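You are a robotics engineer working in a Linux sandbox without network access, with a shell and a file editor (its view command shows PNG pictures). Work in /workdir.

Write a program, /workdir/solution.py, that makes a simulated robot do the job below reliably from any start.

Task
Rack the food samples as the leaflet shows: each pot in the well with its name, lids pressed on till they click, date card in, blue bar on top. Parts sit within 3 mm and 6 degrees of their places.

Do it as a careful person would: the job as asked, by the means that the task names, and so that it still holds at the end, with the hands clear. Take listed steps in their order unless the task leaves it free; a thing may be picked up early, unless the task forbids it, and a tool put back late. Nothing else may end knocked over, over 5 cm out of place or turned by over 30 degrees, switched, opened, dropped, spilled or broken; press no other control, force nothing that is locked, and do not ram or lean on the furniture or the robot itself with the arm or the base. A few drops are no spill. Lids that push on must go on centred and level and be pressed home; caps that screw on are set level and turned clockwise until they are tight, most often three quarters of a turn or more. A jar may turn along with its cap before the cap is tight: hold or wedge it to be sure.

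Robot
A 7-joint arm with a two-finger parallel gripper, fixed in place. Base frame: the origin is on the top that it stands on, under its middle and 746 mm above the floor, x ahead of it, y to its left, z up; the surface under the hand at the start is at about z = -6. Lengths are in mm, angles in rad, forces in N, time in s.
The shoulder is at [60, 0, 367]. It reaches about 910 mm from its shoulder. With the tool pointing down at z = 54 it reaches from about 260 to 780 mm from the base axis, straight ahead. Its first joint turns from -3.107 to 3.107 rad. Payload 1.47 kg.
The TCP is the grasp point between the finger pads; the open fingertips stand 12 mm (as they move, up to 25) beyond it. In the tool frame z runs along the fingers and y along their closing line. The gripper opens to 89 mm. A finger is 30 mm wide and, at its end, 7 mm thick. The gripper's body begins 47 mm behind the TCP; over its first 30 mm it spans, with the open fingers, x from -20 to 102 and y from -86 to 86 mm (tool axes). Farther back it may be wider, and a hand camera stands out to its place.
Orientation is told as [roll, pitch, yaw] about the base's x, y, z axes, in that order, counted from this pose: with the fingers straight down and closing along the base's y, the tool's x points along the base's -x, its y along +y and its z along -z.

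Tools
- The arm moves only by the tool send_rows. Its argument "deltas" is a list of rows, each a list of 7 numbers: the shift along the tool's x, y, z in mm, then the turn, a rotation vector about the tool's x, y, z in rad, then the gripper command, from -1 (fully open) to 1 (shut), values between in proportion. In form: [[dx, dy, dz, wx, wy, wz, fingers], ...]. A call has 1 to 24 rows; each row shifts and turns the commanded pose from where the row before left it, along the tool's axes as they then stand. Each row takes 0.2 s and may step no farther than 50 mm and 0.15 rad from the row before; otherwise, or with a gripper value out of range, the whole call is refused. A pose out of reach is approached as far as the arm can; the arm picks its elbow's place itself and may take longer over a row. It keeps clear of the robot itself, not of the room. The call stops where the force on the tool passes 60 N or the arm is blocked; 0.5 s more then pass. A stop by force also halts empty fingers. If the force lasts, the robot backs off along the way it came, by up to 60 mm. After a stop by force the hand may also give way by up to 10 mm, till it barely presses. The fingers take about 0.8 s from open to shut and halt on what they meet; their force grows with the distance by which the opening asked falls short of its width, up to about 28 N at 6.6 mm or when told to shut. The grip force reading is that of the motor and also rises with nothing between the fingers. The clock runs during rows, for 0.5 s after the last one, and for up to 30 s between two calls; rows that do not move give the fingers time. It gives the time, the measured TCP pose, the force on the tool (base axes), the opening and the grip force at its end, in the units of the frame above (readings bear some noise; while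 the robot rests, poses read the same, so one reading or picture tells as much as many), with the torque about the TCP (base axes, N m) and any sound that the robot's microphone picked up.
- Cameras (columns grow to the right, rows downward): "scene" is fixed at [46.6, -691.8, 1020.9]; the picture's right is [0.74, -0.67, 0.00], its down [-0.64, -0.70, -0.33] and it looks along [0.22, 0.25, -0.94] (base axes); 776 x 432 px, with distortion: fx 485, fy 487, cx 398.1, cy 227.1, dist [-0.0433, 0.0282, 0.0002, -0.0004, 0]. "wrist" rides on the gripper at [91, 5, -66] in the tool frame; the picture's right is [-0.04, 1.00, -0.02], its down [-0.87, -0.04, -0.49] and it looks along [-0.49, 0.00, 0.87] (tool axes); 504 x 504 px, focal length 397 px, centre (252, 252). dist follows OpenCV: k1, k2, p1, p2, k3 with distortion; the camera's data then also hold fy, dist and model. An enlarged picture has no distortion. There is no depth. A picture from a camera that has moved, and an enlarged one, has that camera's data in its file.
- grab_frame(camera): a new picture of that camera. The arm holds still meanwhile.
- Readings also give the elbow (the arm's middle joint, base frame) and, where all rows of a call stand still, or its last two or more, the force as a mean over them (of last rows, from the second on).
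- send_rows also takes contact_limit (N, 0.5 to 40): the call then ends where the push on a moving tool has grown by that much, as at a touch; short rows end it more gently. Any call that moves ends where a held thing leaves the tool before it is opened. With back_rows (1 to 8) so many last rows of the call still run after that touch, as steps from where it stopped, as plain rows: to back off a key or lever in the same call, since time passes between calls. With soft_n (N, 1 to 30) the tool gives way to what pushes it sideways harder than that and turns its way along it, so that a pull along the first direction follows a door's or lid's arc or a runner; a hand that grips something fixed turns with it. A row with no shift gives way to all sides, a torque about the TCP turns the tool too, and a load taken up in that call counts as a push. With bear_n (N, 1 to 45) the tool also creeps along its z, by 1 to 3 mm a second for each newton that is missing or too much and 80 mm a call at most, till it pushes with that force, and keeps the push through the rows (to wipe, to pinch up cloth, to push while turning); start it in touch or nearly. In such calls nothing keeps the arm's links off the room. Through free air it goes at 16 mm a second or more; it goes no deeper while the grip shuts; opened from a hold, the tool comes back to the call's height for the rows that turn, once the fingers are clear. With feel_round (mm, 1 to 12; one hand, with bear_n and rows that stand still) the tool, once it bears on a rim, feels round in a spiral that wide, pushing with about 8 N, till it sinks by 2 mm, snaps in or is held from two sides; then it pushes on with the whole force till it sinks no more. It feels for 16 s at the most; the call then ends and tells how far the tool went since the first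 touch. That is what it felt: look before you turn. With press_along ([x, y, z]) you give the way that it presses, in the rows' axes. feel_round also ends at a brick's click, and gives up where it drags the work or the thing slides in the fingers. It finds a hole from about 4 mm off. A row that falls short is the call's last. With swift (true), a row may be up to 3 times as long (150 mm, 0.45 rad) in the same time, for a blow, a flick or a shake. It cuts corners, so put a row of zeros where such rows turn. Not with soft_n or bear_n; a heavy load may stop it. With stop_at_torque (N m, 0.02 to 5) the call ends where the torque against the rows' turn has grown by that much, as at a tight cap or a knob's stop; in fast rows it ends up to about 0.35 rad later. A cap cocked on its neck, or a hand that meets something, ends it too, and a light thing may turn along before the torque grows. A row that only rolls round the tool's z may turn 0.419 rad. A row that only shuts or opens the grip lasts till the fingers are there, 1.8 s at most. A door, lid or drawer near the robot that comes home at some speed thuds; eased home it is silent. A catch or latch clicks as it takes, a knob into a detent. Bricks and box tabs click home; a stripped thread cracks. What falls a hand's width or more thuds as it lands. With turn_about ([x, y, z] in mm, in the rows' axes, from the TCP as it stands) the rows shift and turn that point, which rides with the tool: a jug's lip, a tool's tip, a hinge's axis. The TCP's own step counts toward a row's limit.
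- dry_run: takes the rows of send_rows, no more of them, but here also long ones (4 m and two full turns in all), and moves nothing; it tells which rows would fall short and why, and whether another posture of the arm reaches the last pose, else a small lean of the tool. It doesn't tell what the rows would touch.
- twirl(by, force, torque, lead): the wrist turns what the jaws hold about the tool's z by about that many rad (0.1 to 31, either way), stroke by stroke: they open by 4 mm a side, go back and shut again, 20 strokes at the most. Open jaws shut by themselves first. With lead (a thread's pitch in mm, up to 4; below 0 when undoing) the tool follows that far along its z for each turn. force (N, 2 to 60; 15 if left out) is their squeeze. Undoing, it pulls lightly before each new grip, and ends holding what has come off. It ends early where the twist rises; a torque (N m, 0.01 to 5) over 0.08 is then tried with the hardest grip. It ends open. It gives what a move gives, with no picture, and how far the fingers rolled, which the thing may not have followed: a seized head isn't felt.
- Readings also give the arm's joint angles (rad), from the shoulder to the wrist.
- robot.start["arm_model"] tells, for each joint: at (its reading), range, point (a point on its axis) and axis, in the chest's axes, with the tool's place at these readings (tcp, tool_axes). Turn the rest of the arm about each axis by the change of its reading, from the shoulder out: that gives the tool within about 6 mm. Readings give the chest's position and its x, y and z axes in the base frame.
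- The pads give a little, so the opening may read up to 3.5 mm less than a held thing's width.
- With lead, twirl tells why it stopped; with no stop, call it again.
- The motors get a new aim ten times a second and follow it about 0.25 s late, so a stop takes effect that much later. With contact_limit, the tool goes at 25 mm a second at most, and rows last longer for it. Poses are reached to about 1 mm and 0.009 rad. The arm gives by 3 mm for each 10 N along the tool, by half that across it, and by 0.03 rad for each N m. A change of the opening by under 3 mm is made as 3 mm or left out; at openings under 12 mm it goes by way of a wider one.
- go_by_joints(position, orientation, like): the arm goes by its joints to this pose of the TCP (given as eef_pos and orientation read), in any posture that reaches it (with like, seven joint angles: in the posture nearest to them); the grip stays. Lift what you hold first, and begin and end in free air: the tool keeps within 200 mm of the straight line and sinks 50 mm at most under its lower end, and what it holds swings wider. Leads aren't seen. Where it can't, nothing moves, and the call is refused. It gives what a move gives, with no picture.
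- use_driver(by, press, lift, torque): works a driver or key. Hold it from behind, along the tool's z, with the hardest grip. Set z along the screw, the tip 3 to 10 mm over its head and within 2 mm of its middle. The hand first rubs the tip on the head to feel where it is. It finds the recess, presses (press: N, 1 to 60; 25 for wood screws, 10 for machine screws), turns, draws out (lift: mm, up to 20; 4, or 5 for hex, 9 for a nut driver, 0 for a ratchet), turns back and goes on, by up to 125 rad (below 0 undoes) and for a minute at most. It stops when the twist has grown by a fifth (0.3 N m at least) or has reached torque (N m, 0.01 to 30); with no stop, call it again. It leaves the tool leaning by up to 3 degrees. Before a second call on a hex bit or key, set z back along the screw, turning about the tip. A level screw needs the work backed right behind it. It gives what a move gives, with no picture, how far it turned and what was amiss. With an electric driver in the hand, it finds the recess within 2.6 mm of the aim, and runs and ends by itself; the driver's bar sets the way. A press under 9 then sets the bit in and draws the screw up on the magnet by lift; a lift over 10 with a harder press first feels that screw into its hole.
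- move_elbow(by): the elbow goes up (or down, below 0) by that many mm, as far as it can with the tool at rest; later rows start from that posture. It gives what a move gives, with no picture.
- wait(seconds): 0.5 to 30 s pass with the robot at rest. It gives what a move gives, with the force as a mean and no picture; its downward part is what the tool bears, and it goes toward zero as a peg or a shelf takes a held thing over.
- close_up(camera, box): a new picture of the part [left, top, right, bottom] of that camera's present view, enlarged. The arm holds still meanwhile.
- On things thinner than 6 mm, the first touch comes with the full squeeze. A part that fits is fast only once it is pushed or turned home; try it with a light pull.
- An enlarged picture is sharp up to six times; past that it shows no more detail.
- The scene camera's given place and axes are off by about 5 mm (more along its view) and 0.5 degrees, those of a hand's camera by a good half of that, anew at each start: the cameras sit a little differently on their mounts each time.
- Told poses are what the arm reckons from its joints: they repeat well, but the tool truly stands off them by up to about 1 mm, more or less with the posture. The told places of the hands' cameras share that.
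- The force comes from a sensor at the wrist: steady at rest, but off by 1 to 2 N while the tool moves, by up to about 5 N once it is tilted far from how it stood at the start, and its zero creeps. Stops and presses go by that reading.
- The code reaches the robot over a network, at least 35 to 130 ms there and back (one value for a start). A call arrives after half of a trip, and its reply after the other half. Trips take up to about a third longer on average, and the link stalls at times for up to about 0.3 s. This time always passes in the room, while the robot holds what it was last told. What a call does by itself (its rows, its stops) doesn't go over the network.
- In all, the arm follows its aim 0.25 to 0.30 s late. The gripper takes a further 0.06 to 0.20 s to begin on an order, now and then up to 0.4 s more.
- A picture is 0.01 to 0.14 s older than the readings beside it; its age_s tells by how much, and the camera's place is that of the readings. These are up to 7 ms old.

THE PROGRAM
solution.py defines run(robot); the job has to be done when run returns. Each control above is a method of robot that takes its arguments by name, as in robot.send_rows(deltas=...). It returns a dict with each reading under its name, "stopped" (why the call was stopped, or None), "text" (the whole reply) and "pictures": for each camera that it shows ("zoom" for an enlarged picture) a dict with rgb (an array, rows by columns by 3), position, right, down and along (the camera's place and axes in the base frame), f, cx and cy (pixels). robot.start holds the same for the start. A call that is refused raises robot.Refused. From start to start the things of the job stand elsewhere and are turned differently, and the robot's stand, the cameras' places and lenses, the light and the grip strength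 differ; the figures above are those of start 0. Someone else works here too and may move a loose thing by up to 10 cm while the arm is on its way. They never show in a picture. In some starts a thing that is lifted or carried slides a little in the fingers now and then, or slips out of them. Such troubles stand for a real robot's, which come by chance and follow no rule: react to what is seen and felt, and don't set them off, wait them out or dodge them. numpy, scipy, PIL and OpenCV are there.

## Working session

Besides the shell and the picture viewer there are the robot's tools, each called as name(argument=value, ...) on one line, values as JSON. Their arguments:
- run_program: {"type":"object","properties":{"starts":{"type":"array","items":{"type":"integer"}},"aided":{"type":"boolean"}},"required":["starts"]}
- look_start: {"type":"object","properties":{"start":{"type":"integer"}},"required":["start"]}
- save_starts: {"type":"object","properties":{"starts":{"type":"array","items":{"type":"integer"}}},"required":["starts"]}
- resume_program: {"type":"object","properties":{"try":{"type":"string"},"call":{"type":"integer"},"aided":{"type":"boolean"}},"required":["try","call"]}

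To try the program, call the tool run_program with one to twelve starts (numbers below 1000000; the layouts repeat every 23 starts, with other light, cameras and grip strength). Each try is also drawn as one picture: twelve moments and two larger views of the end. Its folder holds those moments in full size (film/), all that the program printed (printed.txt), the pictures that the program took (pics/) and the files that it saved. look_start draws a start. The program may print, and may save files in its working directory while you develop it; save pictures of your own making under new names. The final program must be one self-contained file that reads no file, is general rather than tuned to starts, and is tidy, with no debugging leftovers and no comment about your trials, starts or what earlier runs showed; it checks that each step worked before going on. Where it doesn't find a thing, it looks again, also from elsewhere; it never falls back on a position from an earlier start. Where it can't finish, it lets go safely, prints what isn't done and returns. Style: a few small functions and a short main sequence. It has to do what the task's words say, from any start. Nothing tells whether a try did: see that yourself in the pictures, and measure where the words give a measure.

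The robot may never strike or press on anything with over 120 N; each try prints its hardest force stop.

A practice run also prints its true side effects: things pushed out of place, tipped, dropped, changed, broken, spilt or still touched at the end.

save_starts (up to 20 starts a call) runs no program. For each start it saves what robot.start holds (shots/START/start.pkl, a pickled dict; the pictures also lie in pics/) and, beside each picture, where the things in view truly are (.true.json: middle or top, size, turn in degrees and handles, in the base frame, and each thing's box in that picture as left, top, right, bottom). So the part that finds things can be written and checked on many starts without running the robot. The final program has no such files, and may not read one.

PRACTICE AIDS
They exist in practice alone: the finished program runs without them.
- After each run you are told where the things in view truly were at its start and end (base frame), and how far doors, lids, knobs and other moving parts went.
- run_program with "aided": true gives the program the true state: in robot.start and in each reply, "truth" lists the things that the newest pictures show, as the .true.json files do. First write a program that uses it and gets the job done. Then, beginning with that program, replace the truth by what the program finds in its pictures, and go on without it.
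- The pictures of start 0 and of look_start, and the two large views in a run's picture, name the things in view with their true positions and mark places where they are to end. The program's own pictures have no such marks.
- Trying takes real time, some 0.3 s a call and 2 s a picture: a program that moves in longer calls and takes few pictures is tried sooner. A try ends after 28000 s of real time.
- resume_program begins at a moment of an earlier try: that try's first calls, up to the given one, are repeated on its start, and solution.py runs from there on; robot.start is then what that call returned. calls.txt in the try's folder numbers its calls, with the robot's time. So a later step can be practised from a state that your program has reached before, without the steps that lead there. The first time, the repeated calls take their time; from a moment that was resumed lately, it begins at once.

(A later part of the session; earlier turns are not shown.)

```bash
cd /workdir/dev && cat src/c_things.py src/d_find.py
```

```text
# ---------------------------------------------------------------- the things
# Shapes are given for a rack whose wells are 58 mm apart; all parts share the rack's scale.
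# A thing's own frame has its origin under its middle; x runs along the rack and the card, and across the bar.

FOODS = ("stew", "rice", "peas", "beetroot", "custard")
ROUND = ("pot", "lid")
WELL_PITCH, WELL_RADIUS, BLOCK_TOP = 58.0, 20.7, 34.0
SLOT = np.array([0.0, 45.0, 36.0])
WELLS = np.array([[WELL_PITCH * i, 0.0, BLOCK_TOP] for i in range(-2, 3)])
STRIPS = WELLS + [0.0, -38.5, -26.5]
LEAFLET_LEAN = 0.505

# Boxes with rounded corners: x, y, half length, half width, corner radius, bottom, top.
HOLDER = (0, 45, 36.4, 9, 0, 5.8, 36)
SOLIDS = {
    "pot": [(0, 0, 0, 0, 21, 0, 56)],
    "lid": [(0, 0, 0, 0, 24.4, 0, 13.5)],
    "card": [(0, 0, 28, 1.5, 0, 0, 110)],
    "stand": [(0, 0, 40, 22, 0, 0, 24)],
    "bar": [(0, 0, 16, 170, 0, 0, 9), (0, 0, 0, 0, 12, 0, 31)],
    "rack": [(0, -2, 172, 60, 0, 0, 6), (0, 0, 147, 30, 0, 0, 34), HOLDER,
             (-158, 0, 0, 0, 7, 0, 89), (158, 0, 0, 0, 7, 0, 89)],
    "leaflet": [(0, 0, 210, 4, 0, 0, 297)],
    "robot": [(-3, 48, 138, 173, 0, 68, 100), (0, 0, 0, 0, 105, -20, 100), (60, 0, 0, 0, 70, 100, 430),
              (-110, 180, 0, 0, 40, 100, 1200)],
}
# How a thing is held: its width, the height of the grip on it, and how far the fingertips reach below that.
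GRIPS = {"pot": (42.0, 49.5, 19.0), "lid": (48.7, 8.0, 5.5), "card": (3.0, 94.0, 18.0), "bar": (24.0, 21.0, 8.5)}
# How far it may slide down between the fingers and still be held.
HANGS = {"pot": 25.0, "lid": 11.0, "card": 32.0, "bar": 18.0}


@dataclass(eq=False)
class Thing:
    name: str
    foot: np.ndarray
    yaw: float = 0.0
    scale: float = 1.0
    pitch: float = 0.0
    roll: float = 0.0
    fallen: bool = False
    contents: list = field(default_factory=list)

    @property
    def kind(self):
        return "pot" if self.name in FOODS else self.name

    @property
    def has_sides(self):
        return self.kind not in ROUND or self.pitch != 0

    @property
    def axes(self):
        return turn(self.yaw, self.pitch, self.roll)

    def at(self, points):
        return self.foot + self.scale * np.asarray(points) @ self.axes.T

    def local(self, points):
        return (points - self.foot) @ self.axes / self.scale

    def outline(self, *parts):
        outline = np.hstack(parts)
        return np.stack([self.at(outline[0]), *(outline[1:] @ self.axes.T)])

    def nudged(self, change):
        """A copy that is moved along its own x, y, z and turned by yaw, pitch and roll."""
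        yaw, pitch, roll = np.add([self.yaw, self.pitch, self.roll], change[3:])
        return Thing(self.name, self.foot + turn(self.yaw) @ change[:3], yaw, self.scale, pitch, roll)

    def contents_at(self, place):
        """Where its contents are if it stands at that place."""
        return [replace(part, foot=place.at(self.local(part.foot)), yaw=part.yaw + place.yaw - self.yaw)
                for part in self.contents]

    def settle(self, place):
        for part, moved in zip(self.contents + [self], self.contents_at(place) + [place]):
            part.foot, part.yaw, part.pitch = moved.foot, moved.yaw, QUARTER * round(moved.pitch / QUARTER)

    def distance(self, points):
        """How far the points are from the thing; below zero inside it."""
        boxes, local = np.array(SOLIDS[self.kind]), self.local(points)[..., None, :]
        off = np.abs(local[..., :2] - boxes[:, :2]) - boxes[:, 2:4]
        beside = beyond(off[..., 0], off[..., 1]) - boxes[:, 4]
        over = np.maximum(boxes[:, 5] - local[..., 2], local[..., 2] - boxes[:, 6])
        return self.scale * beyond(beside, over).min(-1)


def beyond(a, b):
    return np.hypot(np.maximum(a, 0), np.maximum(b, 0)) + np.minimum(np.maximum(a, b), 0)


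def box_outline(eye, box):
    """The silhouette of a box as seen from the eye."""
    x, y, length, width, _, bottom, top = box
    middle, half = np.array([x, y, (top + bottom) / 2]), np.array([length, width, (top - bottom) / 2])
    faces = np.vstack([np.eye(3), -np.eye(3)])
    shown = faces @ (eye - middle) > np.abs(faces) @ half
    strokes = []
    for front, back in product(faces[shown], faces[~shown]):
        edge, along = middle + (front + back) * half, np.cross(front, back) * half
        if along.any():
            strokes.append(stroke(edge - along, edge + along, front + back, 3 + int(np.abs(along).max() / 4)))
    return np.hstack(strokes)


def drum_outline(eye, heights, radii):
    """The silhouette of a round thing: its flanks, and the far side of an end that is in sight or else its near side."""
    facing, half = np.arctan2(eye[1], eye[0]), np.arccos(min(radii[0] / np.hypot(*eye[:2]), 1))
    spread = np.linspace(-0.95, 0.95, 20)
    near, far = facing + half * spread[1:-1], facing + np.pi + (np.pi - half) * spread
    parts = [circle(heights[0] * UP, radii[0], far if eye[2] < heights[0] else near),
             circle(heights[-1] * UP, radii[-1], far if eye[2] > heights[-1] else near)]
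    for side in way(facing + np.array([-half, half])):
        low, high = (radii[i] * side + heights[i] * UP for i in (0, 1))
        parts.append(stroke(low, high, side, int(heights[1] / 4)))
    return np.hstack(parts if half > 0.3 else parts[1:2])


BLOCK_EDGES = oblong([0, 0, BLOCK_TOP], [146.8, 0, 0], [0, 30, 0], (40, 12))
PLATE_EDGES = oblong([0, -1.5, 5.8], [172, 0, 0], [0, 59.6, 0], (30, 14))
STRIP_EDGES = np.hstack([oblong(strip, [26.5, 0, 0], [0, 3.3, 0], (3, 3)) for strip in STRIPS])
SLOT_EDGES = oblong(SLOT, [29, 0, 0], [0, 2.3, 0], (12, 3))
WELL_EDGES = np.hstack([circle(well, WELL_RADIUS) for well in WELLS])
LEAFLET_EDGES = oblong([0, 0, 150], [210, 0, 0], [0, 0, 148], (12, 10))
FOOD_EDGE = circle(40.3 * UP, 18.3)
RED, BLUE, WOOD = tinted(10, -10, 0), tinted(-10, 0, 10), tinted(35, -35, 0)


def outlines(thing, view):
    """The edges that a thing shows in a view, in its own frame, each with its kind of contrast."""
    eye = thing.local(view.eye)
    if thing.kind == "rack":
        return [(WELL_EDGES, dark_inside), (SLOT_EDGES, dark_inside), (BLOCK_EDGES, any_step),
                (box_outline(eye, HOLDER), BLUE), (STRIP_EDGES, dark_inside), (PLATE_EDGES, any_step)]
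    if thing.kind == "pot":
        far = FOOD_EDGE[:, FOOD_EDGE[2] @ eye < 10]
        return [(drum_outline(eye, (1, 42, 55.8), (19.6, 19.6, 20.3)), any_step), (far, any_step)]
    if thing.kind == "lid":
        return [(drum_outline(eye, (0, 13.2), (24.2, 23.8)), RED)]
    if thing.kind == "leaflet":
        return [(LEAFLET_EDGES, any_step)]
    box = box_outline(eye, SOLIDS[thing.kind][0])
    if thing.kind == "bar":
        return [(box, BLUE), (drum_outline(eye, (9, 30.5), (12, 11.6)), any_step)]
    return [(box, WOOD if thing.kind == "stand" else light_inside)]


def in_sight(points, view, others):
    """Which points no other thing hides from the camera."""
    rays = points + np.geomspace(0.025, 0.7, 30)[:, None, None] * (view.eye - points)
    return np.all([np.ones(len(points))] + [other.distance(rays).min(0) > 1 for other in others], 0)


def refine(thing, views, leeway, reaches=(6, 4, 2, 1.2), hiding=()):
    """Fits a thing to the pictures, within a leeway for its x, y, z, yaw, pitch and roll."""
    shapes = {view: [(shape[:, seen], contrast) for shape, contrast in outlines(thing, view)
                     if (seen := in_sight(thing.at(shape[0]), view, hiding)).any()] for view in views}
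    free = np.eye(6)[np.nonzero(leeway)]

    def model(values, view):
        moved = thing.nudged(values @ free)
        return [(moved.outline(shape), contrast) for shape, contrast in shapes[view]]

    values, match = fit(views, model, np.zeros(len(free)), free @ leeway, reaches)
    return thing.nudged(values @ free), match


def calibrate(views, rack):
    """Fits the rack and the camera's mount together to views from several sides."""
    def model(values, view):
        view.remount(values[5:])
        moved = Thing("rack", values[:3], *values[3:5])
        return [(moved.outline(shape), contrast) for shape, contrast in outlines(moved, view)]

    leeway, values = [20, 20, 20, 0.1, 0.1, 3, 3, 3, 5, 5, 5], [*rack.foot, rack.yaw, rack.scale]
    values, _ = fit(views, lambda *case: model(*case)[:1], values + [0] * 6, leeway, (14, 10, 6))
    values, match = fit(views, lambda *case: model(*case)[:3], [*values[:5]] + [0] * 6, leeway, (6, 4, 3, 1.5, 1.5))
    return Thing("rack", values[:3], *values[3:5]), values[5:], match


# ---------------------------------------------------------------- finding things

# What a thing shows from above: the outline of its top, and the turns to try it in.
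TOPS = {
    "pot": (FOOD_EDGE, [0.0]),
    "lid": (circle(13.2 * UP, 24.3), [0.0]),
    "stand": (oblong([0, 0, 24], [40, 0, 0], [0, 22, 0], (20, 12)), np.arange(0, np.pi, 0.13)),
    "bar": (oblong([0, 0, 9], [0, 170, 0], [16, 0, 0], (30, 12)), np.arange(0, np.pi, 0.05)),
    "rack": (PLATE_EDGES, np.arange(0, np.pi, 0.025)),
}
# The look of that top and its spread: hue, saturation, mottling, and brightness and redness against the table.
LOOKS = {
    "stew": ((24, 0.82, 0.45, -0.35, 0.15), (5, 0.12, 0.10, 0.25, 0.05)),
    "rice": ((43, 0.20, 0.12, 0.10, -0.07), (10, 0.07, 0.05, 0.25, 0.10)),
    "peas": ((95, 0.82, 0.35, -0.50, -0.15), (10, 0.18, 0.15, 0.35, 0.05)),
    "beetroot": ((-25, 0.78, 0.45, -0.55, 0.15), (12, 0.20, 0.25, 0.30, 0.05)),
    "custard": ((48, 0.90, 0.04, 0.38, 0.05), (5, 0.12, 0.05, 0.20, 0.15)),
    "lid": ((4, 0.90, 0.02, 0.33, 0.15), (8, 0.15, 0.06, 0.35, 0.05)),
    "stand": ((33, 0.76, 0.10, 0.05, 0.15), (7, 0.14, 0.40, 0.35, 0.035)),
    "bar": ((215, 0.88, 0.05, 0.25, -0.15), (8, 0.15, 0.20, 0.50, 0.05)),
    "rack": ((0, 0.05, 0.30, 0.00, -0.10), (999, 0.15, 0.50, 0.80, 0.15)),
}
# What the score of a sighting and the match of the whole outline have to add up to.
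SURE = 1.15


def mean_over(image, seen, kernel):
    """The mean of the visible part under a kernel, and the share that is visible."""
    kernel, seen = np.float32(kernel) / np.sum(kernel), np.float32(seen)
    share = cv2.filter2D(seen, -1, kernel, borderType=cv2.BORDER_CONSTANT)
    total = cv2.filter2D(np.float32(image) * seen, -1, kernel, borderType=cv2.BORDER_CONSTANT)
    return total / np.maximum(share, 1e-3), share


def ring(inner, outer):
    line = np.arange(-(outer // PLAN_STEP), outer // PLAN_STEP + 1) * PLAN_STEP
    radius = np.hypot(*np.meshgrid(line, line))
    return (radius >= inner) & (radius <= outer)


def peaks(score, least):
    """Places of the local maxima, best first."""
    places = np.argwhere((score > least) & (score == ndimage.maximum_filter(score, 15)))
    return sorted(map(tuple, places), key=lambda place: -score[place])[:80]


def spot_rack(view):
    """Looks for five dark wells in a row, with the blue card holder behind them."""
    points, rgb, seen = view.plan(BLOCK_TOP - 6)
    light = np.log(rgb.min(-1) + 20)
    inside, share = mean_over(light, seen, ring(0, 15))
    hollow = (mean_over(light, seen, ring(23, 28))[0] - inside) * (share > 0.9)
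    best, rack = 0.25, None
    for first, last in combinations(peaks(hollow, 0.25), 2):
        span = points[last] - points[first]
        scale = np.linalg.norm(span) / (4 * WELL_PITCH)
        row = hollow[tuple(np.linspace(first, last, 9).round().astype(int).T)]
        score = min(row[::2].min(), row[::2].min() - row[1::2].max())
        if not 0.8 < scale < 1.2 or score < best:
            continue
        for yaw in np.arctan2(span[1], span[0]) + np.array([0, np.pi]):
            guess = Thing("rack", points[first] + span / 2 - BLOCK_TOP * scale * UP, yaw, scale)
            red, _, blue = view.colours(guess.at(SLOT_EDGES[0]))[0].mean(0)
            if blue > 1.5 * red:
                best, rack = score, guess
    return rack


def spot_leaflet(views, rack):
    """Tries the white sheet in all places behind the rack."""
    grid = np.mgrid[-300:301:15, 60:380:10, -0.5:0.51:0.06].reshape(3, -1).T
    feet, axes_ = rack.at(grid * [1, 1, 0]), turn(rack.yaw + grid[:, 2], 0.0, -LEAFLET_LEAN)
    inner, outer = (feet[:, None] + rack.scale * (LEAFLET_EDGES[0] + off * LEAFLET_EDGES[2]) @ axes_.swapaxes(1, 2)
                    for off in (-11, 11))
    score = np.zeros(len(grid))
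    for view in views:
        (paper, seen), (ground, seen_too) = view.colours(inner), view.colours(outer)
        score += np.sum((ramp(tones(ground)[1], 0.1, 0.25) - ramp(tones(paper)[1], 0.1, 0.25)) * (seen & seen_too), 1)
    best = np.argmax(score)
    leaflet = Thing("leaflet", feet[best], rack.yaw + grid[best, 2], rack.scale, roll=-LEAFLET_LEAN)
    return refine(leaflet, views, (10, 10, 0, 0.05, 0, 0.02), (12, 8, 4))[0]


def outline_scores(rgb, seen, outline, yaws):
    """How well a level outline fits the edges of a plan at each place, and in which turn."""
    light = np.log(rgb + 15)
    slope = np.sum((cv2.Sobel(light, -1, 1, 0) + 1j * cv2.Sobel(light, -1, 0, 1)) ** 2, -1)
    slope *= ndimage.binary_erosion(seen) / (np.abs(slope) + 0.15)
    half = int(np.linalg.norm(outline[0, :, :2], axis=1).max() / PLAN_STEP) + 1
    slope = np.pad(np.dstack([slope.real, slope.imag]).astype(np.float32), [(half, half), (half, half), (0, 0)])
    scores = []
    for yaw in yaws:
        points, _, outward = outline @ turn(yaw).T
        columns, rows = np.round(points[:, :2].T / PLAN_STEP).astype(int) + half
        kernel = np.zeros((2 * half + 1, 2 * half + 1, 2), np.float32)
        np.add.at(kernel, (rows, columns), way(2 * np.arctan2(outward[:, 1], outward[:, 0]))[:, :2] / len(rows))
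        scores.append(cv2.matchTemplate(slope, kernel, cv2.TM_CCORR))
    return np.max(scores, 0), np.take(yaws, np.argmax(scores, 0))


def unlikeness(view, thing):
    """How far the colours at a thing's place are from those that it should have."""
    points, _, outward = TOPS[thing.kind][0]
    inside = view.colours(thing.at(np.vstack([points - depth * outward for depth in (4, 7, 11)])))[0] + 1
    table = np.median(view.colours(thing.at(points + 14 * outward))[0], 0) + 1
    colour = inside.mean(0) if thing.kind == "pot" else np.median(inside, 0)
    hue, saturation, value = tones(colour)
    usual, spread = np.array(LOOKS[thing.name])
    redness = np.clip(np.log(colour[0] / colour[1] * table[1] / table[0]), -0.15, 0.15)
    off = [hue, saturation, inside.mean(1).std() / inside.mean(), np.log(value / table.max()), redness] - usual
    off[0] = (off[0] + 180) % 360 - 180
    return np.sum((off / spread) ** 2)


def sightings(view, rack, kind, others):
    """Things of this kind that seem to stand on the table in this view, each with a score."""
    outline, yaws = TOPS[kind]
    top = rack.scale * outline[0, 0, 2]
    points, rgb, seen = view.plan(rack.foot[2] + top)
    scores, turns = outline_scores(rgb, seen, outline * rack.scale, yaws)
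    for place, name in product(peaks(scores, 0.36), FOODS if kind == "pot" else [kind]):
        thing = Thing(name, points[place] - top * UP, nearest_turn(turns[place], rack.yaw), rack.scale)
        score, ray = scores[place] - 0.03 * unlikeness(view, thing), np.linspace(points[place], view.eye, 80)
        if (score > 0.28 and view.colours(thing.at(outline[0]))[1].mean() > (0.7 if kind in ("bar", "rack") else 0.5)
                and all(other.distance(ray).min() > 4 for other in others)):
            yield score, thing


def best_first(pair):
    return -pair[0]


def spot(views, rack, kind, others, expected=()):
    """The things of a kind in these views, surest first; others are known things, which may hide them."""
    pairs = [(0.73, thing) for thing in expected] + [pair for view in views for pair in sightings(view, rack, kind, others)]
    guesses, found, things = [], [], []
    for score, guess in sorted(pairs, key=best_first):
        if all(other.name != guess.name or np.linalg.norm(other.at(SLOT) - guess.at(SLOT)) > 8 for other in guesses):
            hiding = others + (rack.contents_at(guess) + [guess]) * (kind == "rack")
            thing, match = refine(guess, views, (8, 8, 0, 0.15 * guess.has_sides, 0, 0), (10, 6, 3, 1.5), hiding)
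            thing.score = (round(float(score), 2), round(float(match), 2))  # DEV
            guesses.append(guess)
            found.append((score + match, thing))
    for score, thing in sorted(found, key=best_first):
        if score > SURE and all(other.distance(thing.foot) > 10 for other in things):
            things.append(thing)
    return things


def is_hollow(view, lid):
    """Whether a lid shows its shaded inner wall, and so lies upside down."""
    inner, rim = (view.colours(lid.at(circle(13.2 * UP, radius)[0]))[0].sum(1) for radius in (18.5, 22.8))
    L("  -> hollow", _f(np.percentile(inner / rim, [10, 25, 50]), 2))  # DEV
    return np.percentile(inner / rim, 25) < 0.66


def white_of(view, rack):
    """The colour cast, from the rack's white block."""
    between = (WELLS[:-1] + WELLS[1:]) / 2 + np.array([[[0, y, 0]] for y in (-22, -15, 15, 22)])
    white = np.median(view.colours(rack.at(between))[0], (0, 1))
    return white / white.mean()


def read_strips(views, rack, white):
    """The food that each well is for, by the colour strip at its name."""
    view = min(views, key=lambda view: max(rack.local(view.eye)[1], -30) - 99 * view.colours(rack.at(STRIPS))[1].sum())
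    points = STRIPS[:, None] + np.linspace(-20, 20, 9)[:, None] * [1, 0, 0]
    hue, saturation, _ = tones(np.median(view.colours(rack.at(points))[0], 1) / white)
    usual = np.array([LOOKS[food][0] for food in FOODS])
    apart = (saturation * np.exp(1j * np.radians(hue)))[:, None] - usual[:, 1] * np.exp(1j * np.radians(usual[:, 0]))
    return [FOODS[i] for i in linear_sum_assignment(np.abs(apart) ** 2)[1]]
```

```bash
cd /workdir/dev && cat src/e_plan.py src/f_bench.py
```

```text
# ---------------------------------------------------------------- choosing poses and ways
# A load is a thing in the hand's frame: origin at the TCP, x toward the camera, z against the fingers.

HEADINGS = np.linspace(-np.pi, np.pi, 24, endpoint=False)
PITCHES = np.arange(-8, 12) / 10
BARRED = 1000.0
HOVER = 70.0


def hand_frame(pose):
    return turn(pose[..., 3], -pose[..., 4])


def in_room(load, pose):
    return Thing(load.name, pose[:3] + hand_frame(pose) @ load.foot, pose[3] + load.yaw, load.scale, load.pitch - pose[4])


def in_hand(thing, pose):
    return Thing(thing.name, (thing.foot - pose[:3]) @ hand_frame(pose), wrap(thing.yaw - pose[3]), thing.scale,
                 thing.pitch + pose[4])


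def grip_on(thing, pitch):
    """The load that a thing makes when the fingers take it with this pitch against its own axis."""
    width, height, depth = thing.scale * np.array(GRIPS[thing.kind])
    corner = 0.0
    if thing.kind in ("lid", "bar"):
        corner = np.clip(-30 * pitch, -9, 9)
        depth = (depth - (15 - abs(corner)) * abs(np.sin(pitch))) / np.cos(pitch)
    else:
        depth *= 0.4 if thing.pitch else max(np.cos(pitch) ** 2, 0.4)
    foot = [corner, 0, depth - fingertip(width)] - height * turn(0.0, pitch)[:, 2]
    return Thing(thing.name, foot, 0.0, thing.scale, pitch)


def poses_for(load, foot, yaws, lean=0.0):
    """The poses that hold a load with its foot at a point and with this lean, one for each yaw."""
    poses = np.stack(np.broadcast_arrays(*foot.T, yaws - load.yaw, load.pitch - lean), -1)
    return shifted(poses, -hand_frame(poses) @ load.foot)


def resting(load, place, yaws, lean):
    """The poses at which a round load rests on a place of the table, upright or on its side."""
    radius, _, height = load.scale * np.array(SOLIDS[load.kind][0][4:])
    return poses_for(load, place + radius * abs(np.sin(lean)) * UP - height / 2 * np.sin(lean) * way(yaws), yaws, lean)


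def grasps_of(thing, load, flip):
    """The poses that take a thing as this load; a thing that is not round from above, from one of its two sides."""
    yaws = np.array([thing.yaw + np.pi * flip]) if thing.has_sides else HEADINGS
    return poses_for(load, thing.foot, yaws, thing.pitch * (-1) ** flip)


def balls(width, load):
    """Balls (x, y, z, radius) that cover the hand and its load."""
    y, tip = width / 2, -fingertip(width)
    side = [(x, y + 4, tip + 4, 4) for x in (-12, 0, 12)] + [(x, y + 7, tip + 22, 7) for x in (-9, 9)]
    side += [(0, y + 15, tip + 45, 16), (0, y + 24, 66, 20), (0, 25, 105, 38), (0, 10, 160, 55), (0, 0, 230, 65),
             (84, 30, 70, 22), (84, 8, 70, 22), (60, 10, 115, 40)]
    parts = [side, np.multiply(side, [1, -1, 1, 1])]
    if load:
        _, _, length, breadth, corner, bottom, top = SOLIDS[load.kind][0]
        lines = [np.linspace(-half, half, 3 + int(half / 8)) for half in (length + 0.8 * corner, breadth + 0.8 * corner)]
        parts.append(load.at(list(product(*lines, (bottom - HANGS[load.kind], bottom, top)))) @ np.eye(3, 4))
    return np.vstack(parts)


def clearance(poses, things, width, load=None):
    """The least gap between the hand and the things, for each pose."""
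    cover = balls(width, load)
    middles = poses[..., None, :3] + cover[:, :3] @ hand_frame(poses).swapaxes(-1, -2)
    return np.min([(thing.distance(middles) - cover[:, 3]).min(-1) for thing in things], 0)


def strain(poses):
    """How awkward poses are for the arm."""
    reach, twist = stretch(poses), np.abs(spin(poses))
    radius, angle = bearing(wrist(poses))
    barred = (reach < WRIST_NEAR) | (reach > WRIST_FAR) | (twist > MAX_SPIN) | (radius < 190)
    return (BARRED * barred + 6 * ramp(reach, 250, WRIST_NEAR) ** 2 + 4 * ramp(reach, 625, WRIST_FAR)
            + 3 * ramp(radius, 290, 190) + 8 * ramp(angle, 1.85, 2.2) + 2 * (twist / MAX_SPIN) ** 3)


def effort(poses, things, width):
    """The cost of working at poses: strain, and crowding there and on the way in."""
    steps = np.stack([backed(poses, distance) for distance in (0, HOVER / 2, HOVER)])
    gap = clearance(steps, things, width).min(0)
    return strain(steps).max(0) + 5 * ramp(gap, 25, 0) ** 2 + 20 * ramp(gap, 2, -4) + BARRED * (gap < -4)


def easiest(poses, things, width):
    costs = effort(poses, things, width)
    return costs.min(), poses[np.argmin(costs)]


def jaws_for(thing, spare):
    return thing.scale * GRIPS[thing.kind][0] + 2 * spare


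def plan_grasp(thing, seat, things, caution=1):
    """The best load and pose to take a thing with, and its pose at the seat: None if it needs a new grip first."""
    options = []
    for pitch, flip in product(PITCHES, (0, 1)):
        load = grip_on(thing, pitch + thing.pitch * (-1) ** flip)
        taking, grasp = easiest(grasps_of(thing, load, flip), things, jaws_for(thing, 11))
        pose = poses_for(load, seat.foot, seat.yaw + np.pi * flip)
        options.append((taking, effort(pose, things, jaws_for(thing, 5)) + 25 * abs(pitch), load, grasp, pose))
    detour = 0 if thing.pitch else min(option[1] for option in options) + (4 if thing.kind in ROUND else BARRED)
    options += [(taking, detour + 3 * abs(grasp[4]), load, grasp, None) for taking, _, load, grasp, _ in options]
    taking, seating, load, grasp, pose = min(options, key=lambda option: caution * option[0] + option[1])
    if taking + seating >= BARRED:
        raise Trouble(f"no way to take the {thing.name}")
    return load, grasp, pose


def room_at(points, things):
    return np.min([thing.distance(points) for thing in things], 0)


def free_spot(near, holds, things):
    """A roomy place and a heading that suit all these (load, lean) pairs; it lies between things on the table."""
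    feet = [near] + [thing.foot for thing in things]
    places = np.vstack([np.linspace(a, b, 9)[1:-1] for a, b in combinations(feet, 2)])
    places[:, 2] = near[2]
    radius, pitch = bearing(places)[0], np.mean([load.pitch - lean for load, lean in holds])
    costs = (((radius - 490 - 160 * pitch) / 90) ** 2 + BARRED * (np.abs(radius - 480) > 190)
             + 25 * np.maximum((90 - room_at(places, things)) / 60, 0) ** 4 + np.linalg.norm(places - near, axis=1) / 70)
    options = []
    for _ in range(25):
        place = places[np.argmin(costs)]
        efforts = sum(effort(resting(load, place, HEADINGS, lean), things, jaws_for(load, 8)) for load, lean in holds)
        options.append((costs.min() + efforts.min(), place, HEADINGS[np.argmin(efforts)]))
        costs += BARRED * (np.linalg.norm(places - place, axis=1) < 30)
    return min(options, key=lambda option: option[0])[1:]


def lane(start, goal, things):
    """Points on the table from start to goal: round the things where that is not far, and wide of the tall ones."""
    lines = [np.arange(min(ends) - 165, max(ends) + 165, 10.0) for ends in zip(start[:2], goal[:2])]
    points = np.vstack([[*goal[:2], start[2]], start, list(product(*lines, start[2:]))])
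    radius = bearing(points)[0]
    toll = 1 + 60 * ramp(radius, 300, 100) + 5 * ramp(radius, 680, 900)
    for height, berth, weight in ((5, 45, 4), (50, 50, 8), (85, 70, 16), (280, 165, 600)):
        toll += weight * ramp(room_at(points + height * UP, things), berth, 15)
    tree = cKDTree(points)
    links = tree.sparse_distance_matrix(tree, 23.0, output_type="coo_matrix")
    links.data *= toll[links.row] + toll[links.col]
    onward, path = dijkstra(links, indices=0, return_predecessors=True)[1], [1]
    while path[-1]:
        path.append(onward[path[-1]])
    return points[path]


def lengths(steps):
    return np.r_[0, np.cumsum(steps)]


def low_carry(start, goal, things, load, table):
    """Poses that carry a round thing low over the table, where a fall does the least harm."""
    first, last = in_room(load, start), in_room(load, goal)
    feet = lane(np.r_[first.foot[:2], table], last.foot, things)
    gone = lengths(np.linalg.norm(np.diff(feet, axis=0), axis=1))
    slopes = [end.foot[2] - 1.5 * np.maximum(apart - 45, 0) for end, apart in ((first, gone), (last, gone[-1] - gone))]
    feet[:, 2] = np.maximum(np.max(slopes, 0), table + HANGS[load.kind] + 10)
    twists = [spin(pose) + bearing(pose)[1] - bearing(end.foot)[1] for pose, end in ((start, first), (goal, last))]
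    twist, lean = (np.interp(gone, gone[[0, -1]], ends) for ends in (twists, (first.pitch, last.pitch)))
    return poses_for(load, feet, bearing(feet)[1] + twist, lean)


def route(poses, things, width, load):
    """Evenly spaced poses along these, raised wherever the hand or its load would come near a thing."""
    stride, margin = (20.0, 10.0) if load else (38.0, 35.0)
    steps = np.diff(poses, axis=0)
    gone = lengths(np.maximum(np.linalg.norm(steps[:, :3], axis=1), 280 * np.hypot(*steps[:, 3:].T)))
    lifts, index = np.arange(0.0, 300.0, 10.0), np.arange(2 + int(gone[-1] / stride))
    path = np.stack([np.interp(index * gone[-1] / index[-1], gone, column) for column in poses.T], 1)
    if not load and len(path) > 4:
        path[:, 2] = np.maximum(path[:, 2], 130)
    gaps = clearance(shifted(path[:, None], lifts[:, None] * UP), things, width, load)
    wanted = np.minimum(gaps[0, 0] + 0.25 * stride * index, gaps[-1, 0] + 0.25 * stride * index[::-1])
    wanted = np.minimum(np.minimum(wanted, margin), gaps.max(1)) - 0.5
    need = lifts[np.argmax(gaps >= wanted[:, None], 1)]
    path[:, 2] += np.max(need - stride * np.maximum(np.abs(index - index[:, None]) - 1, 0), 1)
    beyond_reach = np.minimum(np.maximum(stretch(path) - 632, 0), 10 * np.minimum(index, index[::-1]))
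    path[:, :3] -= beyond_reach[:, None] * way(bearing(path)[1])
    return np.vstack([path, poses[-1]])


# ---------------------------------------------------------------- the robot at its table


class Bench:
    """The arm, its camera, and what is known of the things on the table."""

    def __init__(self, robot):
        self.arm, self.mount, self.white = Arm(robot), np.zeros(6), 1.0
        self.things, self.rack = [Thing("robot", np.zeros(3))], None
        self.held = self.load = self.grasp = None
        camera = robot.start["pictures"]["wrist"]
        self.eye, self.gaze = np.array([camera["position"] - self.arm.at, camera["along"]]) @ self.arm.axes

    def named(self, *names):
        return [thing for thing in self.things if thing.name in names]

    def besides(self, thing):
        return [other for other in self.things if other is not thing]

    def look(self):
        self.arm.rest()
        picture = self.arm.robot.grab_frame(camera="wrist")["pictures"]["wrist"]
        return View(dict(picture, tcp=self.arm.at), self.arm.axes, self.arm.reply["opening"], self.mount, self.white)

    def sight(self, point, distance, heading, pitch):
        """The pose that puts a point in the middle of the picture."""
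        pose = np.r_[point, heading, pitch]
        return shifted(pose, -axes(pose) @ (self.eye + distance * self.gaze))

    def look_down(self, point, height):
        """A view of a point from as straight above as is easy for the arm."""
        radius, angle = np.clip(bearing(point), [230, -2.3], [800, 1.8])
        aside = radius - np.clip(radius, 440, 700)
        pitch = np.arctan2(-self.gaze[0], self.gaze[2]) + np.arctan2(aside, height)
        if self.arm.at[2] < 300:
            self.go(self.perch(self.arm.at))
        self.arm.unwind(self.sight(SHOULDER * [1, 1, 0] + radius * way(angle), np.hypot(height, aside), angle, pitch))
        return self.look()

    def go(self, goal):
        """Moves to a pose clear of all things; close to the robot's stand it goes straight out and in."""
        stops = [self.arm.pose, goal]
        if np.linalg.norm((goal - stops[0])[:2]) < 40:
            legs = [sweep(*stops)]
        elif self.load and self.load.kind in ROUND:
            legs = [low_carry(*stops, self.things, self.load, self.rack.foot[2])]
        else:
            stops[1:1] = [shifted(pose, (260 - bearing(pose)[0]) * way(bearing(pose)[1]))
                          for pose in stops if bearing(pose)[0] < 220]
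            legs = map(sweep, stops, stops[1:])
        self.arm.move(np.vstack([route(leg, self.things, self.arm.reply["opening"], self.load) for leg in legs]), 48.0)

    @staticmethod
    def perch(near):
        """An easy pose above all things."""
        angle = np.clip(bearing(near)[1], -2.0, 1.7)
        return np.r_[SHOULDER + 510 * way(angle) - 22 * UP, angle, 0.0]

    def ease_elbow(self, toward):
        """Puts the arm into its plain posture, if it is high up or its elbow has drifted aside."""
        if self.arm.at[2] < 300 and abs(self.arm.reply["joint angles"][2]) > 0.9:
            self.go(self.perch(self.arm.at))
        if self.arm.at[2] > 300:
            self.arm.unwind(self.perch(toward))


def find_rack(bench):
    """Finds and measures the rack, and reads which food each well is for."""
    bench.arm.move(shifted(bench.arm.pose, (350 - bench.arm.at[2]) * UP))
    start = bearing(bench.arm.pose)[1]
    for angle in sorted(np.arange(-2.0, 1.9, 0.4), key=lambda angle: abs(angle - 0.7 * start)):
        rack = spot_rack(bench.look_down(SHOULDER + 480 * way(angle), 700))
        if rack is None:
            continue
        middle = rack.at(WELLS[2])
        views = [bench.look_down(middle, 650), bench.look_down(middle, 450)]
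        for twist in (-2.1, -0.7, 0.7, 2.1):
            bench.arm.unwind(bench.sight(middle, 300, bearing(middle)[1] + twist, 0.0))
            views.append(bench.look())
        rack, mount, match = calibrate(views, rack)
        if match > 0.85:
            bench.rack, bench.mount, bench.white = rack, mount, white_of(views[1], rack)
            bench.things.append(rack)
            return read_strips(views, rack, bench.white)
    raise Trouble("the rack was not found")


def overview(bench, shift=0.0):
    """Views from above all round the rack."""
    places = [(0, -150), (-330, -130), (-330, 130), (0, 170), (300, 130), (300, -150)]
    return [bench.look_down(bench.rack.at([x * (1 + shift), y * (1 + shift), 0]), 600) for x, y in places]


def survey(bench):
    """Notes where the leaflet and the loose things are."""
    wanted = [*FOODS, *["lid"] * 5, "stand", "bar"]
    for shift in (0.0, 0.5, -0.4):
        views = overview(bench, shift)
        if not bench.named("leaflet"):
            bench.things.append(spot_leaflet(views, bench.rack))
        for kind in ("lid", "bar", "pot", "stand"):
            for thing in spot(views, bench.rack, kind, bench.things):
                if thing.name in wanted:
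                    wanted.remove(thing.name)
                    bench.things.append(thing)
        if not wanted:
            bench.things.append(card_in(*bench.named("stand"), bench.rack))
            return
    raise Trouble("not found: " + ", ".join(wanted))


def card_in(stand, rack):
    """The card in its stand, its print toward the rack's front."""
    return Thing("card", stand.at([0, 0, 3.85]), nearest_turn(stand.yaw, rack.yaw), stand.scale)


def recognise(bench, thing, views, close=False):
    """Measures a thing wherever the views show it, the card by its stand; from close by, its last place is tried too."""
    if thing.kind == "card":
        stand, = bench.named("stand")
        seen = recognise(bench, stand, views, close)
        thing.settle(card_in(stand, bench.rack))
        return seen
    fixed = [other for other in bench.besides(thing) if other.kind in ("robot", "rack", "leaflet", thing.kind)]
    for found in spot(views, bench.rack, thing.kind, fixed, [thing] * close):
        if found.name == thing.name:
            thing.settle(found)
            return True
    return False


def search(bench, thing):
    """Looks for a thing from above its last place, then all round. Gives the views that show it."""
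    for shift in (None, 0.0, 0.5):
        views = [bench.look_down(thing.foot, 450)] if shift is None else overview(bench, shift)
        if recognise(bench, thing, views):
            return views
    raise Trouble(f"the {thing.name} was not found")


def follow_rack(bench, views):
    """Follows small shifts of the rack, which stands loose on the table. Gives how well it matches the views."""
    hiding = bench.things + [in_room(load, bench.arm.pose) for load in [bench.load] if load]
    found, match = refine(bench.rack, views, (3, 3, 0, 0.02, 0, 0), hiding=hiding)
    if match > 0.75:
        bench.rack.settle(found)
    return match
```

```bash
cd /workdir/dev && cat src/g_task.py dbg.py x6.py
```

```text
# ---------------------------------------------------------------- taking and placing

# Where a thing ends on the rack: the height of its foot, and the height at which it first meets its seat.
SEATS = {"pot": (11.0, BLOCK_TOP), "lid": (57.0, 67.0), "card": (11.0, SLOT[2]), "bar": (69.0, 89.0)}
# How far under a thing's width the fingers are told to shut: the pots are thin and crack in a hard grip.
SQUEEZE = {"pot": 4.5, "lid": 6.0, "card": 9.0, "bar": 8.0}
# Offsets at which a seat is tried, along the thing's x and y.
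PROBES = [(0, 0), (0, 0), (1.2, 0), (-1.2, 0), (0, 1), (0, -1), (2.4, 0), (-2.4, 0)]
# The hand's pitch before and after it turns a thing by a quarter.
RIGHTING = (1.1 - QUARTER, 1.1)
PRESS = 46.0
TRIES = 7


def approach(bench, thing, seat, caution):
    """Comes over a thing and measures it there, till it lies as expected. Gives the plan for taking it."""
    bench.arm.grip(jaws_for(thing, 11))
    for _ in range(4):
        load, grasp, onward = plan_grasp(thing, seat, bench.besides(thing), caution)
        bench.ease_elbow(grasp)
        bench.go(backed(grasp, HOVER))
        before, view = replace(thing), bench.look()
        if not recognise(bench, thing, [view], close=True):
            search(bench, thing)
        elif np.linalg.norm(thing.foot - before.foot) < 8 and thing.pitch == before.pitch:
            thing.fallen = thing.pitch != 0 or thing.kind == "lid" and is_hollow(view, thing)
            poses = grasps_of(thing, load, int(np.cos(grasp[3] - thing.yaw) < 0))
            return load, poses[np.argmax(np.cos(poses[:, 3] - grasp[3]))], onward
    raise Trouble(f"the {thing.name} could not be measured")


def take(bench, thing, load, grasp):
    """Closes the fingers on a thing and lifts it off its place."""
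    arm, width = bench.arm, jaws_for(thing, 0)
    arm.move(backed(grasp, HOVER - 10))
    if arm.touch(grasp, 8.0, 5.0) and np.linalg.norm(arm.at - grasp[:3]) > 2.5:
        raise Trouble(f"the fingers met something at the {thing.name}")
    if arm.grip(max(width - SQUEEZE[thing.kind], 0)) > width + 3 or not arm.holds:
        raise Trouble(f"the {thing.name} is not between the fingers")
    bench.held, bench.load, bench.grasp = thing, load, grasp
    bench.things.remove(thing)
    lifted = shifted(grasp, (24 if thing.kind == "card" else 5) * UP)
    outward = max(-np.tan(grasp[4]), 0) * way(grasp[3])  # fingers that lean back may be under the robot's stand
    arm.move([lifted, shifted(lifted, (HANGS[thing.kind] + 5) * (UP + outward))], 8.0)


def lower(bench, pose, slack):
    """Lowers the hand or its load till it rests, and tells how far it stays above the pose."""
    bench.arm.touch(shifted(pose, -slack * UP), 4.0, 2.5)
    if bench.held and not bench.arm.holds:
        raise Trouble(f"the {bench.held.name} has slipped out")
    return bench.arm.at[2] - pose[2]


def release(bench):
    """Opens the fingers, lifts them off and notes where the load was left."""
    pose = bench.arm.pose
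    bench.held.settle(in_room(bench.load, pose))
    bench.things.append(bench.held)
    bench.arm.grip(jaws_for(bench.held, 6))
    bench.held = bench.load = None
    bench.arm.send(backed(pose, HOVER), 15.0)
    bench.arm.rest()


def set_down(bench, pose):
    """Puts the load down on the table, or the card into its stand."""
    bench.go(shifted(pose, (32 if bench.held.kind in ROUND else 80) * UP))
    lower(bench, pose, 6)
    release(bench)


def stand_aside(bench):
    """Stands the load on a free place; a fallen one is righted there by quarter turns, each with a new grip."""
    thing, lean = bench.held, bench.load.pitch - bench.grasp[4]
    pitches = RIGHTING if lean > -1 else RIGHTING[::-1]
    quarters = thing.fallen * (1 if thing.pitch else 2)
    loads = [grip_on(thing, pitch) for pitch in pitches[2 - quarters:]]
    holds = [(bench.load, lean)] + [(load, load.pitch - pitch) for load in loads for pitch in pitches]
    place, heading = free_spot(np.r_[thing.foot[:2], bench.rack.foot[2]], holds, bench.things)
    poses = [resting(load, place, heading, lean) for load, lean in holds]
    set_down(bench, poses[0])
    for load, grasp, pose in zip(loads, poses[1::2], poses[2::2]):
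        bench.arm.grip(jaws_for(thing, 11))
        bench.go(backed(grasp, HOVER))
        take(bench, thing, load, grasp)
        set_down(bench, pose)
    thing.foot[2] = place[2]


def line_up(bench, place, heading):
    """Measures the rack from close above it, and the card in the hand. Gives the pose that seats the load."""
    view, pose = bench.look(), bench.arm.pose
    if follow_rack(bench, [view]) < 0.4:
        raise Trouble("the rack is not where it was")
    if bench.held.kind == "card":
        bench.load = in_hand(refine(in_room(bench.load, pose), [view], (2, 1, 0, 0, 0, 0.02), (3, 2, 1))[0], pose)
    seat = seat_of(bench.held, bench.rack, place)
    return poses_for(bench.load, seat.foot, nearest_turn(seat.yaw, heading))


def looks_deep(bench, place, rise):
    """Whether the load looks more like being down in its seat than on the rim; it may have slid in the fingers."""
    seat, view = seat_of(bench.held, bench.rack, place), bench.look()
    deep, high = (refine(seat.nudged([0, 0, z, 0, 0, 0]), [view], (1, 1, 0, 0, 0, 0), (3, 1.5), bench.things)[1] for z in (0, rise))
    return deep > high


def insert(bench, place, pose):
    """Brings the load over its seat and lowers it till it rests at the right depth."""
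    arm, kind = bench.arm, bench.held.kind
    rise = bench.rack.scale * np.diff(SEATS[kind])[0]
    bench.go(shifted(pose, (rise + HANGS[kind] + 7) * UP))
    for x, y in PROBES if kind == "card" else PROBES[:2]:
        pose = shifted(line_up(bench, place, pose[3]), turn(pose[3]) @ [x, y, 0])
        arm.move(shifted(pose, (arm.at[2] - pose[2]) * UP), 10.0)
        above = lower(bench, pose, 8)
        if above > 3 and kind != "card":
            arm.bear(6, feel_round=4)
            above = arm.at[2] - pose[2]
        if above > -4.5 and (above < 0.6 * rise or looks_deep(bench, place, rise)):
            return
        arm.send(shifted(arm.pose, (max(rise - above, 0) + 8) * UP), 10.0)
    raise Trouble(f"the {bench.held.name} did not go in")


def recover(bench):
    """Frees the hand after a mishap: what it still holds goes back to where it was."""
    arm, thing = bench.arm, bench.held
    if thing and arm.holds:
        arm.send(backed(arm.pose, 40), 15.0)
        arm.rest()
        set_down(bench, bench.grasp)
    elif thing:
        release(bench)
    else:
        arm.grip(arm.reply["opening"] + 12)
        arm.send(backed(arm.pose, 40), 15.0)
        arm.rest()


def seat_of(thing, rack, place):
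    yaw = nearest_turn(rack.yaw + QUARTER, thing.yaw) if thing.kind == "bar" else rack.yaw
    return Thing(thing.name, rack.at([*place[:2], SEATS[thing.kind][0]]), yaw, rack.scale)


def shows_seated(bench, thing, place, views):
    """Whether the views show the thing sitting at its place in the rack; the card may lean either way in its slot."""
    follow_rack(bench, views)
    seat, card = seat_of(thing, bench.rack, place), thing.kind == "card"
    found, match = max((refine(seat.nudged([0, 12 * lean, 0, 0, 0, lean]), views, (2, 2, 0, 0, 0, 0.03 * card),
                               (3.5, 2, 1.2), bench.besides(thing)) for lean in ((-0.055, 0, 0.055) if card else (0,))),
                       key=lambda pair: pair[1])
    L("  -> seated", thing.name, _f(seat.local(found.foot)[:2]), round(match, 2), round(min(unlikeness(view, found) for view in views)) if thing.kind == "pot" else '')  # DEV
    return (match > (0.68 if card else 0.45) and np.linalg.norm(found.foot - seat.foot) < 4.5
            and (thing.kind != "pot" or min(unlikeness(view, found) for view in views) < 20))


def bring(bench, thing, place):
    """Puts a thing at its place (x, y on the rack), and tries again after a mishap."""
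    for attempt in range(TRIES):
        try:
            load, grasp, onward = approach(bench, thing, seat_of(thing, bench.rack, place), 1 + attempt)
            take(bench, thing, load, grasp)
            if thing.fallen or onward is None:
                stand_aside(bench)
                continue
            insert(bench, place, onward)
            release(bench)
            if shows_seated(bench, thing, place, [bench.look()]):
                thing.foot[2] = seat_of(thing, bench.rack, place).foot[2]
                return
        except Trouble:
            recover(bench)
        if shows_seated(bench, thing, place, search(bench, bench.rack)):
            thing.settle(seat_of(thing, bench.rack, place))
            return
        thing.foot[2] = bench.rack.foot[2]
        search(bench, thing)
    raise Trouble(f"the {thing.name} is not in its place")


def press(bench, lid):
    """Presses a lid with the shut fingers, harder and harder, till it clicks or bears the full force."""
    arm, top = bench.arm, lid.at([0, 0, 13.5])
    tips = [Thing("lid", -fingertip(0.0) * UP - [15 * np.sign(pitch), 0, 0], pitch=pitch) for pitch in PITCHES[4:13]]
    poses = np.vstack([poses_for(tip, top, HEADINGS) for tip in tips])
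    pose = poses[np.argmin(effort(poses, bench.besides(lid), 0.0) + 15 * np.abs(poses[:, 4]) + 5 * (poses[:, 4] != 0)
                           + 0.2 * np.abs(spin(poses) - spin(arm.pose)))]
    arm.grip(0.0)
    bench.go(shifted(pose, 14 * UP))
    lower(bench, pose, 10)
    pose = arm.pose
    for depth in np.arange(4.0, 40.0, 2.5):
        if arm.send(shifted(pose, -depth * UP), 1.1) or arm.reply["ft_force"][2] > PRESS or arm.reply.get("heard"):
            break
        pose[:2] += 0.12 * np.array(arm.reply["ft_force"][:2])  # give way sideways, so as not to drag the rack
    arm.stay()
    arm.send(shifted(pose, HOVER * UP), 12.0)


def rack_up(bench, thing, place):
    bring(bench, thing, place)
    bench.rack.contents.append(thing)


def close_pot(bench, pot, lid):
    """Sets a lid on a pot and clicks it home; a lid that does not click is set on anew."""
    bench.arm.sounds = ""
    for _ in range(3):
        bring(bench, lid, bench.rack.local(pot.foot))
        press(bench, lid)
        if "snap" in bench.arm.sounds:
            bench.rack.contents.append(lid)
            return follow_rack(bench, [bench.look()])
    raise Trouble(f"the lid of the {pot.name} did not click")


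def let_go(bench):
    """Sets the load down on whatever is under it, and lifts the hand clear."""
    if bench.held:
        depth = in_room(bench.load, bench.arm.pose).foot[2] - bench.rack.foot[2]
        bench.arm.touch(shifted(bench.arm.pose, -depth * UP))
        release(bench)
    bench.arm.touch(backed(bench.arm.pose, HOVER), 10.0)


def run(robot):
    bench, left = Bench(robot), ["pots", "lids", "date card", "bar"]
    try:
        foods = find_rack(bench)
        survey(bench)
        for food, well in zip(foods, WELLS):
            rack_up(bench, *bench.named(food), well)
        left.remove("pots")
        for food, lid in zip(foods, bench.named("lid")):
            close_pot(bench, *bench.named(food), lid)
        left.remove("lids")
        search(bench, bench.rack)
        rack_up(bench, *bench.named("card"), SLOT)
        left.remove("date card")
        rack_up(bench, *bench.named("bar"), WELLS[2])
        search(bench, bench.rack)
    except (Trouble, robot.Refused) as trouble:
        print(f"Stopped: {trouble}. Not done: {', '.join(left)}.")
        let_go(bench)


# ======== DEV ONLY
import pickle, sys as _sys, time as _time, traceback
np.set_printoptions(suppress=True, precision=2, linewidth=220)
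_log = open('log.txt', 'w'); _S = dict(truth=[], pics=[], known=[], n=0, bench=None)
def L(*a):
    print(*a, file=_log); _log.flush()
def _f(a, n=1): return str(np.round(np.asarray(a, float), n).tolist()).replace(', ', ' ')
_KEY = {'card': 'date', 'rack': 'rack', 'stand': 'stand', 'bar': 'bar', 'lid': 'lid', 'leaflet': 'leaf'}
def _err(t):
    c = t.at([0, -2, 44.4] if t.kind == 'rack' else [0, 0, max(b[6] for b in SOLIDS[t.kind]) / 2])
    ts = [u for u in _S['truth'] if _KEY.get(t.name, t.name) in u['name']]
    if not ts: return '-'
    u = min(ts, key=lambda u: np.linalg.norm(c - u['centre']))
    return f"err{_f((c - u['centre']) @ turn(t.yaw))} tilt {np.degrees(t.pitch):.1f}/{np.degrees(t.roll):.1f} true {u.get('tilt')}" + (f" dyaw {np.degrees(wrap(4 * (t.yaw - np.radians(u['yaw']))) / 4):.1f}" if t.kind not in ('pot', 'lid') else '')
class _Robot:
    def __init__(s, r): s.r = r; s.start = r.start; s.Refused = r.Refused
    def __getattr__(s, name):
        def call(**k):
            r = getattr(s.r, name)(**k); _S['n'] += 1
            if name == 'grab_frame':
                _S['truth'] = r.get('truth', [])
                for t in _S['truth']:
                    old = [u for u in _S['known'] if u['name'] == t['name']]
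                    o = min(old, key=lambda u: np.linalg.norm(np.subtract(u['centre'], t['centre'])), default=None)
                    d = o and np.linalg.norm(np.subtract(o['centre'], t['centre']))
                    if o is None or ('lid' in t['name'] and d > 4): _S['known'].append(dict(t))
                    else:
                        if d > 3: L('      moved', t['name'], o['centre'], t['centre'], 'tilt', t.get('tilt'))
                        o.update(t)
            elif 'eef_pos' in r:
                if r.get('heard'): _S['F'] = r['ft_force']
                if r.get('heard') not in (None, 'snap'): L('!! HEARD', r['heard'])
                o = {a: b for a, b in k.items() if a in ('contact_limit', 'bear_n', 'feel_round', 'soft_n')}
                L(f"    #{_S['n']} {name[:4]} {len(k.get('deltas', []))} {o or ''} t{r['time']:.0f} {_f(r['eef_pos'])} {_f(r['orientation'], 2)} F{_f(r['ft_force'], 0)} w{r['opening']}/{r['grasp_force']:.0f} q{_f(r['joint angles'])}", r.get('heard') or '', ('STOP ' + r['stopped'][:170]) if r['stopped'] else '')
            return r
        return call
def _wrap(name, post=None):
    fn = globals()[name]
    def inner(*a, **k):
        L(name, *[x.name for x in a if isinstance(x, Thing)])
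        if name in ('line_up', 'recognise', 'shows_seated') and _S['pics']: _S['pics'][-1]['tag'] = name
        try: out = fn(*a, **k)
        except Trouble as e:
            L('!! TROUBLE in', name, e); raise
        if post: post(out, *a)
        return out
    globals()[name] = inner
for _n in ('search', 'approach', 'take', 'release', 'set_down', 'insert', 'recover', 'bring'): _wrap(_n)
_wrap('press', lambda o, b, *a: L('  -> pressed', _S.get('F')))
_wrap('survey', lambda o, b: L('  ', [(t.name, _f(t.foot[:2], 0), getattr(t, 'score', 0)) for t in b.things]))
_wrap('calibrate', lambda o, *a: L('  cal', _err(o[0]), round(o[0].scale, 3), _f(o[1]), round(o[2], 2)))
_wrap('recognise', lambda o, b, t, *a: L('  ->', o and _err(t)))
_wrap('lower', lambda o, *a: L('  -> above', round(o, 1)))
_wrap('plan_grasp', lambda o, *a: L('  ->', _f(o[1], 2), 'stretch', round(stretch(o[1])), 'spin', round(spin(o[1]), 1), 'regrasp' if o[2] is None else ''))
_wrap('line_up', lambda o, b, *a: L('  -> load', b.load.name, _f(b.load.foot), _err(in_room(b.load, b.arm.pose))))
_wrap('shows_seated')
_refine = refine
def refine(thing, views, *a, **k):
    o = _refine(thing, views, *a, **k)
    L('      refine', thing.name, 'd', _f(thing.local(o[0].foot)), f'm {o[1]:.2f}', _err(o[0]))
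    return o
_look = Bench.look
def _look2(b):
    v = _look(b); cp = lambda t: t and dict(name=t.name, foot=t.foot.copy(), yaw=t.yaw, scale=t.scale, pitch=t.pitch, roll=t.roll)
    p = dict(v.picture, at=b.arm.at, axes=b.arm.axes, pose=b.arm.pose, opening=b.arm.reply['opening'], truth=_S['truth'], mount=b.mount, white=b.white, load=cp(b.load), things=[cp(t) for t in b.things], tag=_sys._getframe(1).f_code.co_name, call=_S['n'])
    p['png'] = cv2.imencode('.png', p.pop('rgb'))[1]; _S['pics'].append(p); L(f"    look {len(_S['pics']) - 1} #{_S['n']}")
    return v
Bench.look = _look2
_run = run
def run(robot):
    t0 = _time.process_time()
    try: _run(_Robot(robot))
    except Exception: L(traceback.format_exc()); print(traceback.format_exc()[-300:])
    L('cpu', _time.process_time() - t0); pickle.dump(_S['pics'], open('looks.pkl', 'wb'))

_survey = survey
def survey(bench):
    _survey(bench)
    for t in bench.named(*FOODS) + bench.named('lid')[:2]:
        try:
            load, grasp, onward = approach(bench, t, seat_of(t, bench.rack, WELLS[2]), 1)
            take(bench, t, load, grasp)
            if t.kind == 'lid':
                t.fallen = True; stand_aside(bench); continue
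            l2 = grip_on(t, 1.1); holds = [(load, 0), (l2, 0), (l2, QUARTER)]
            place, heading = free_spot(t.foot, holds, bench.things)
            P = [resting(l, place, heading, lean) for l, lean in holds]
            set_down(bench, P[0]); bench.arm.grip(jaws_for(t, 11)); bench.go(backed(P[1], HOVER)); take(bench, t, l2, P[1]); set_down(bench, P[2])
            bench.look_down(t.foot + np.random.uniform(-80, 80, 3) * [1, 1, 0], 450); _S['pics'][-1]['tag'] = 'down ' + t.name
        except Trouble as e:
            L('!! TROUBLE lay', e); recover(bench); search(bench, t)
    for v, p in zip(overview(bench), _S['pics'][-6:]): p['tag'] = 'over'
def close_pot(bench, pot, lid, n=[0], f=close_pot):
    f(bench, pot, lid); n[0] += 1
    if n[0] == 2: raise Trouble('test over')
```

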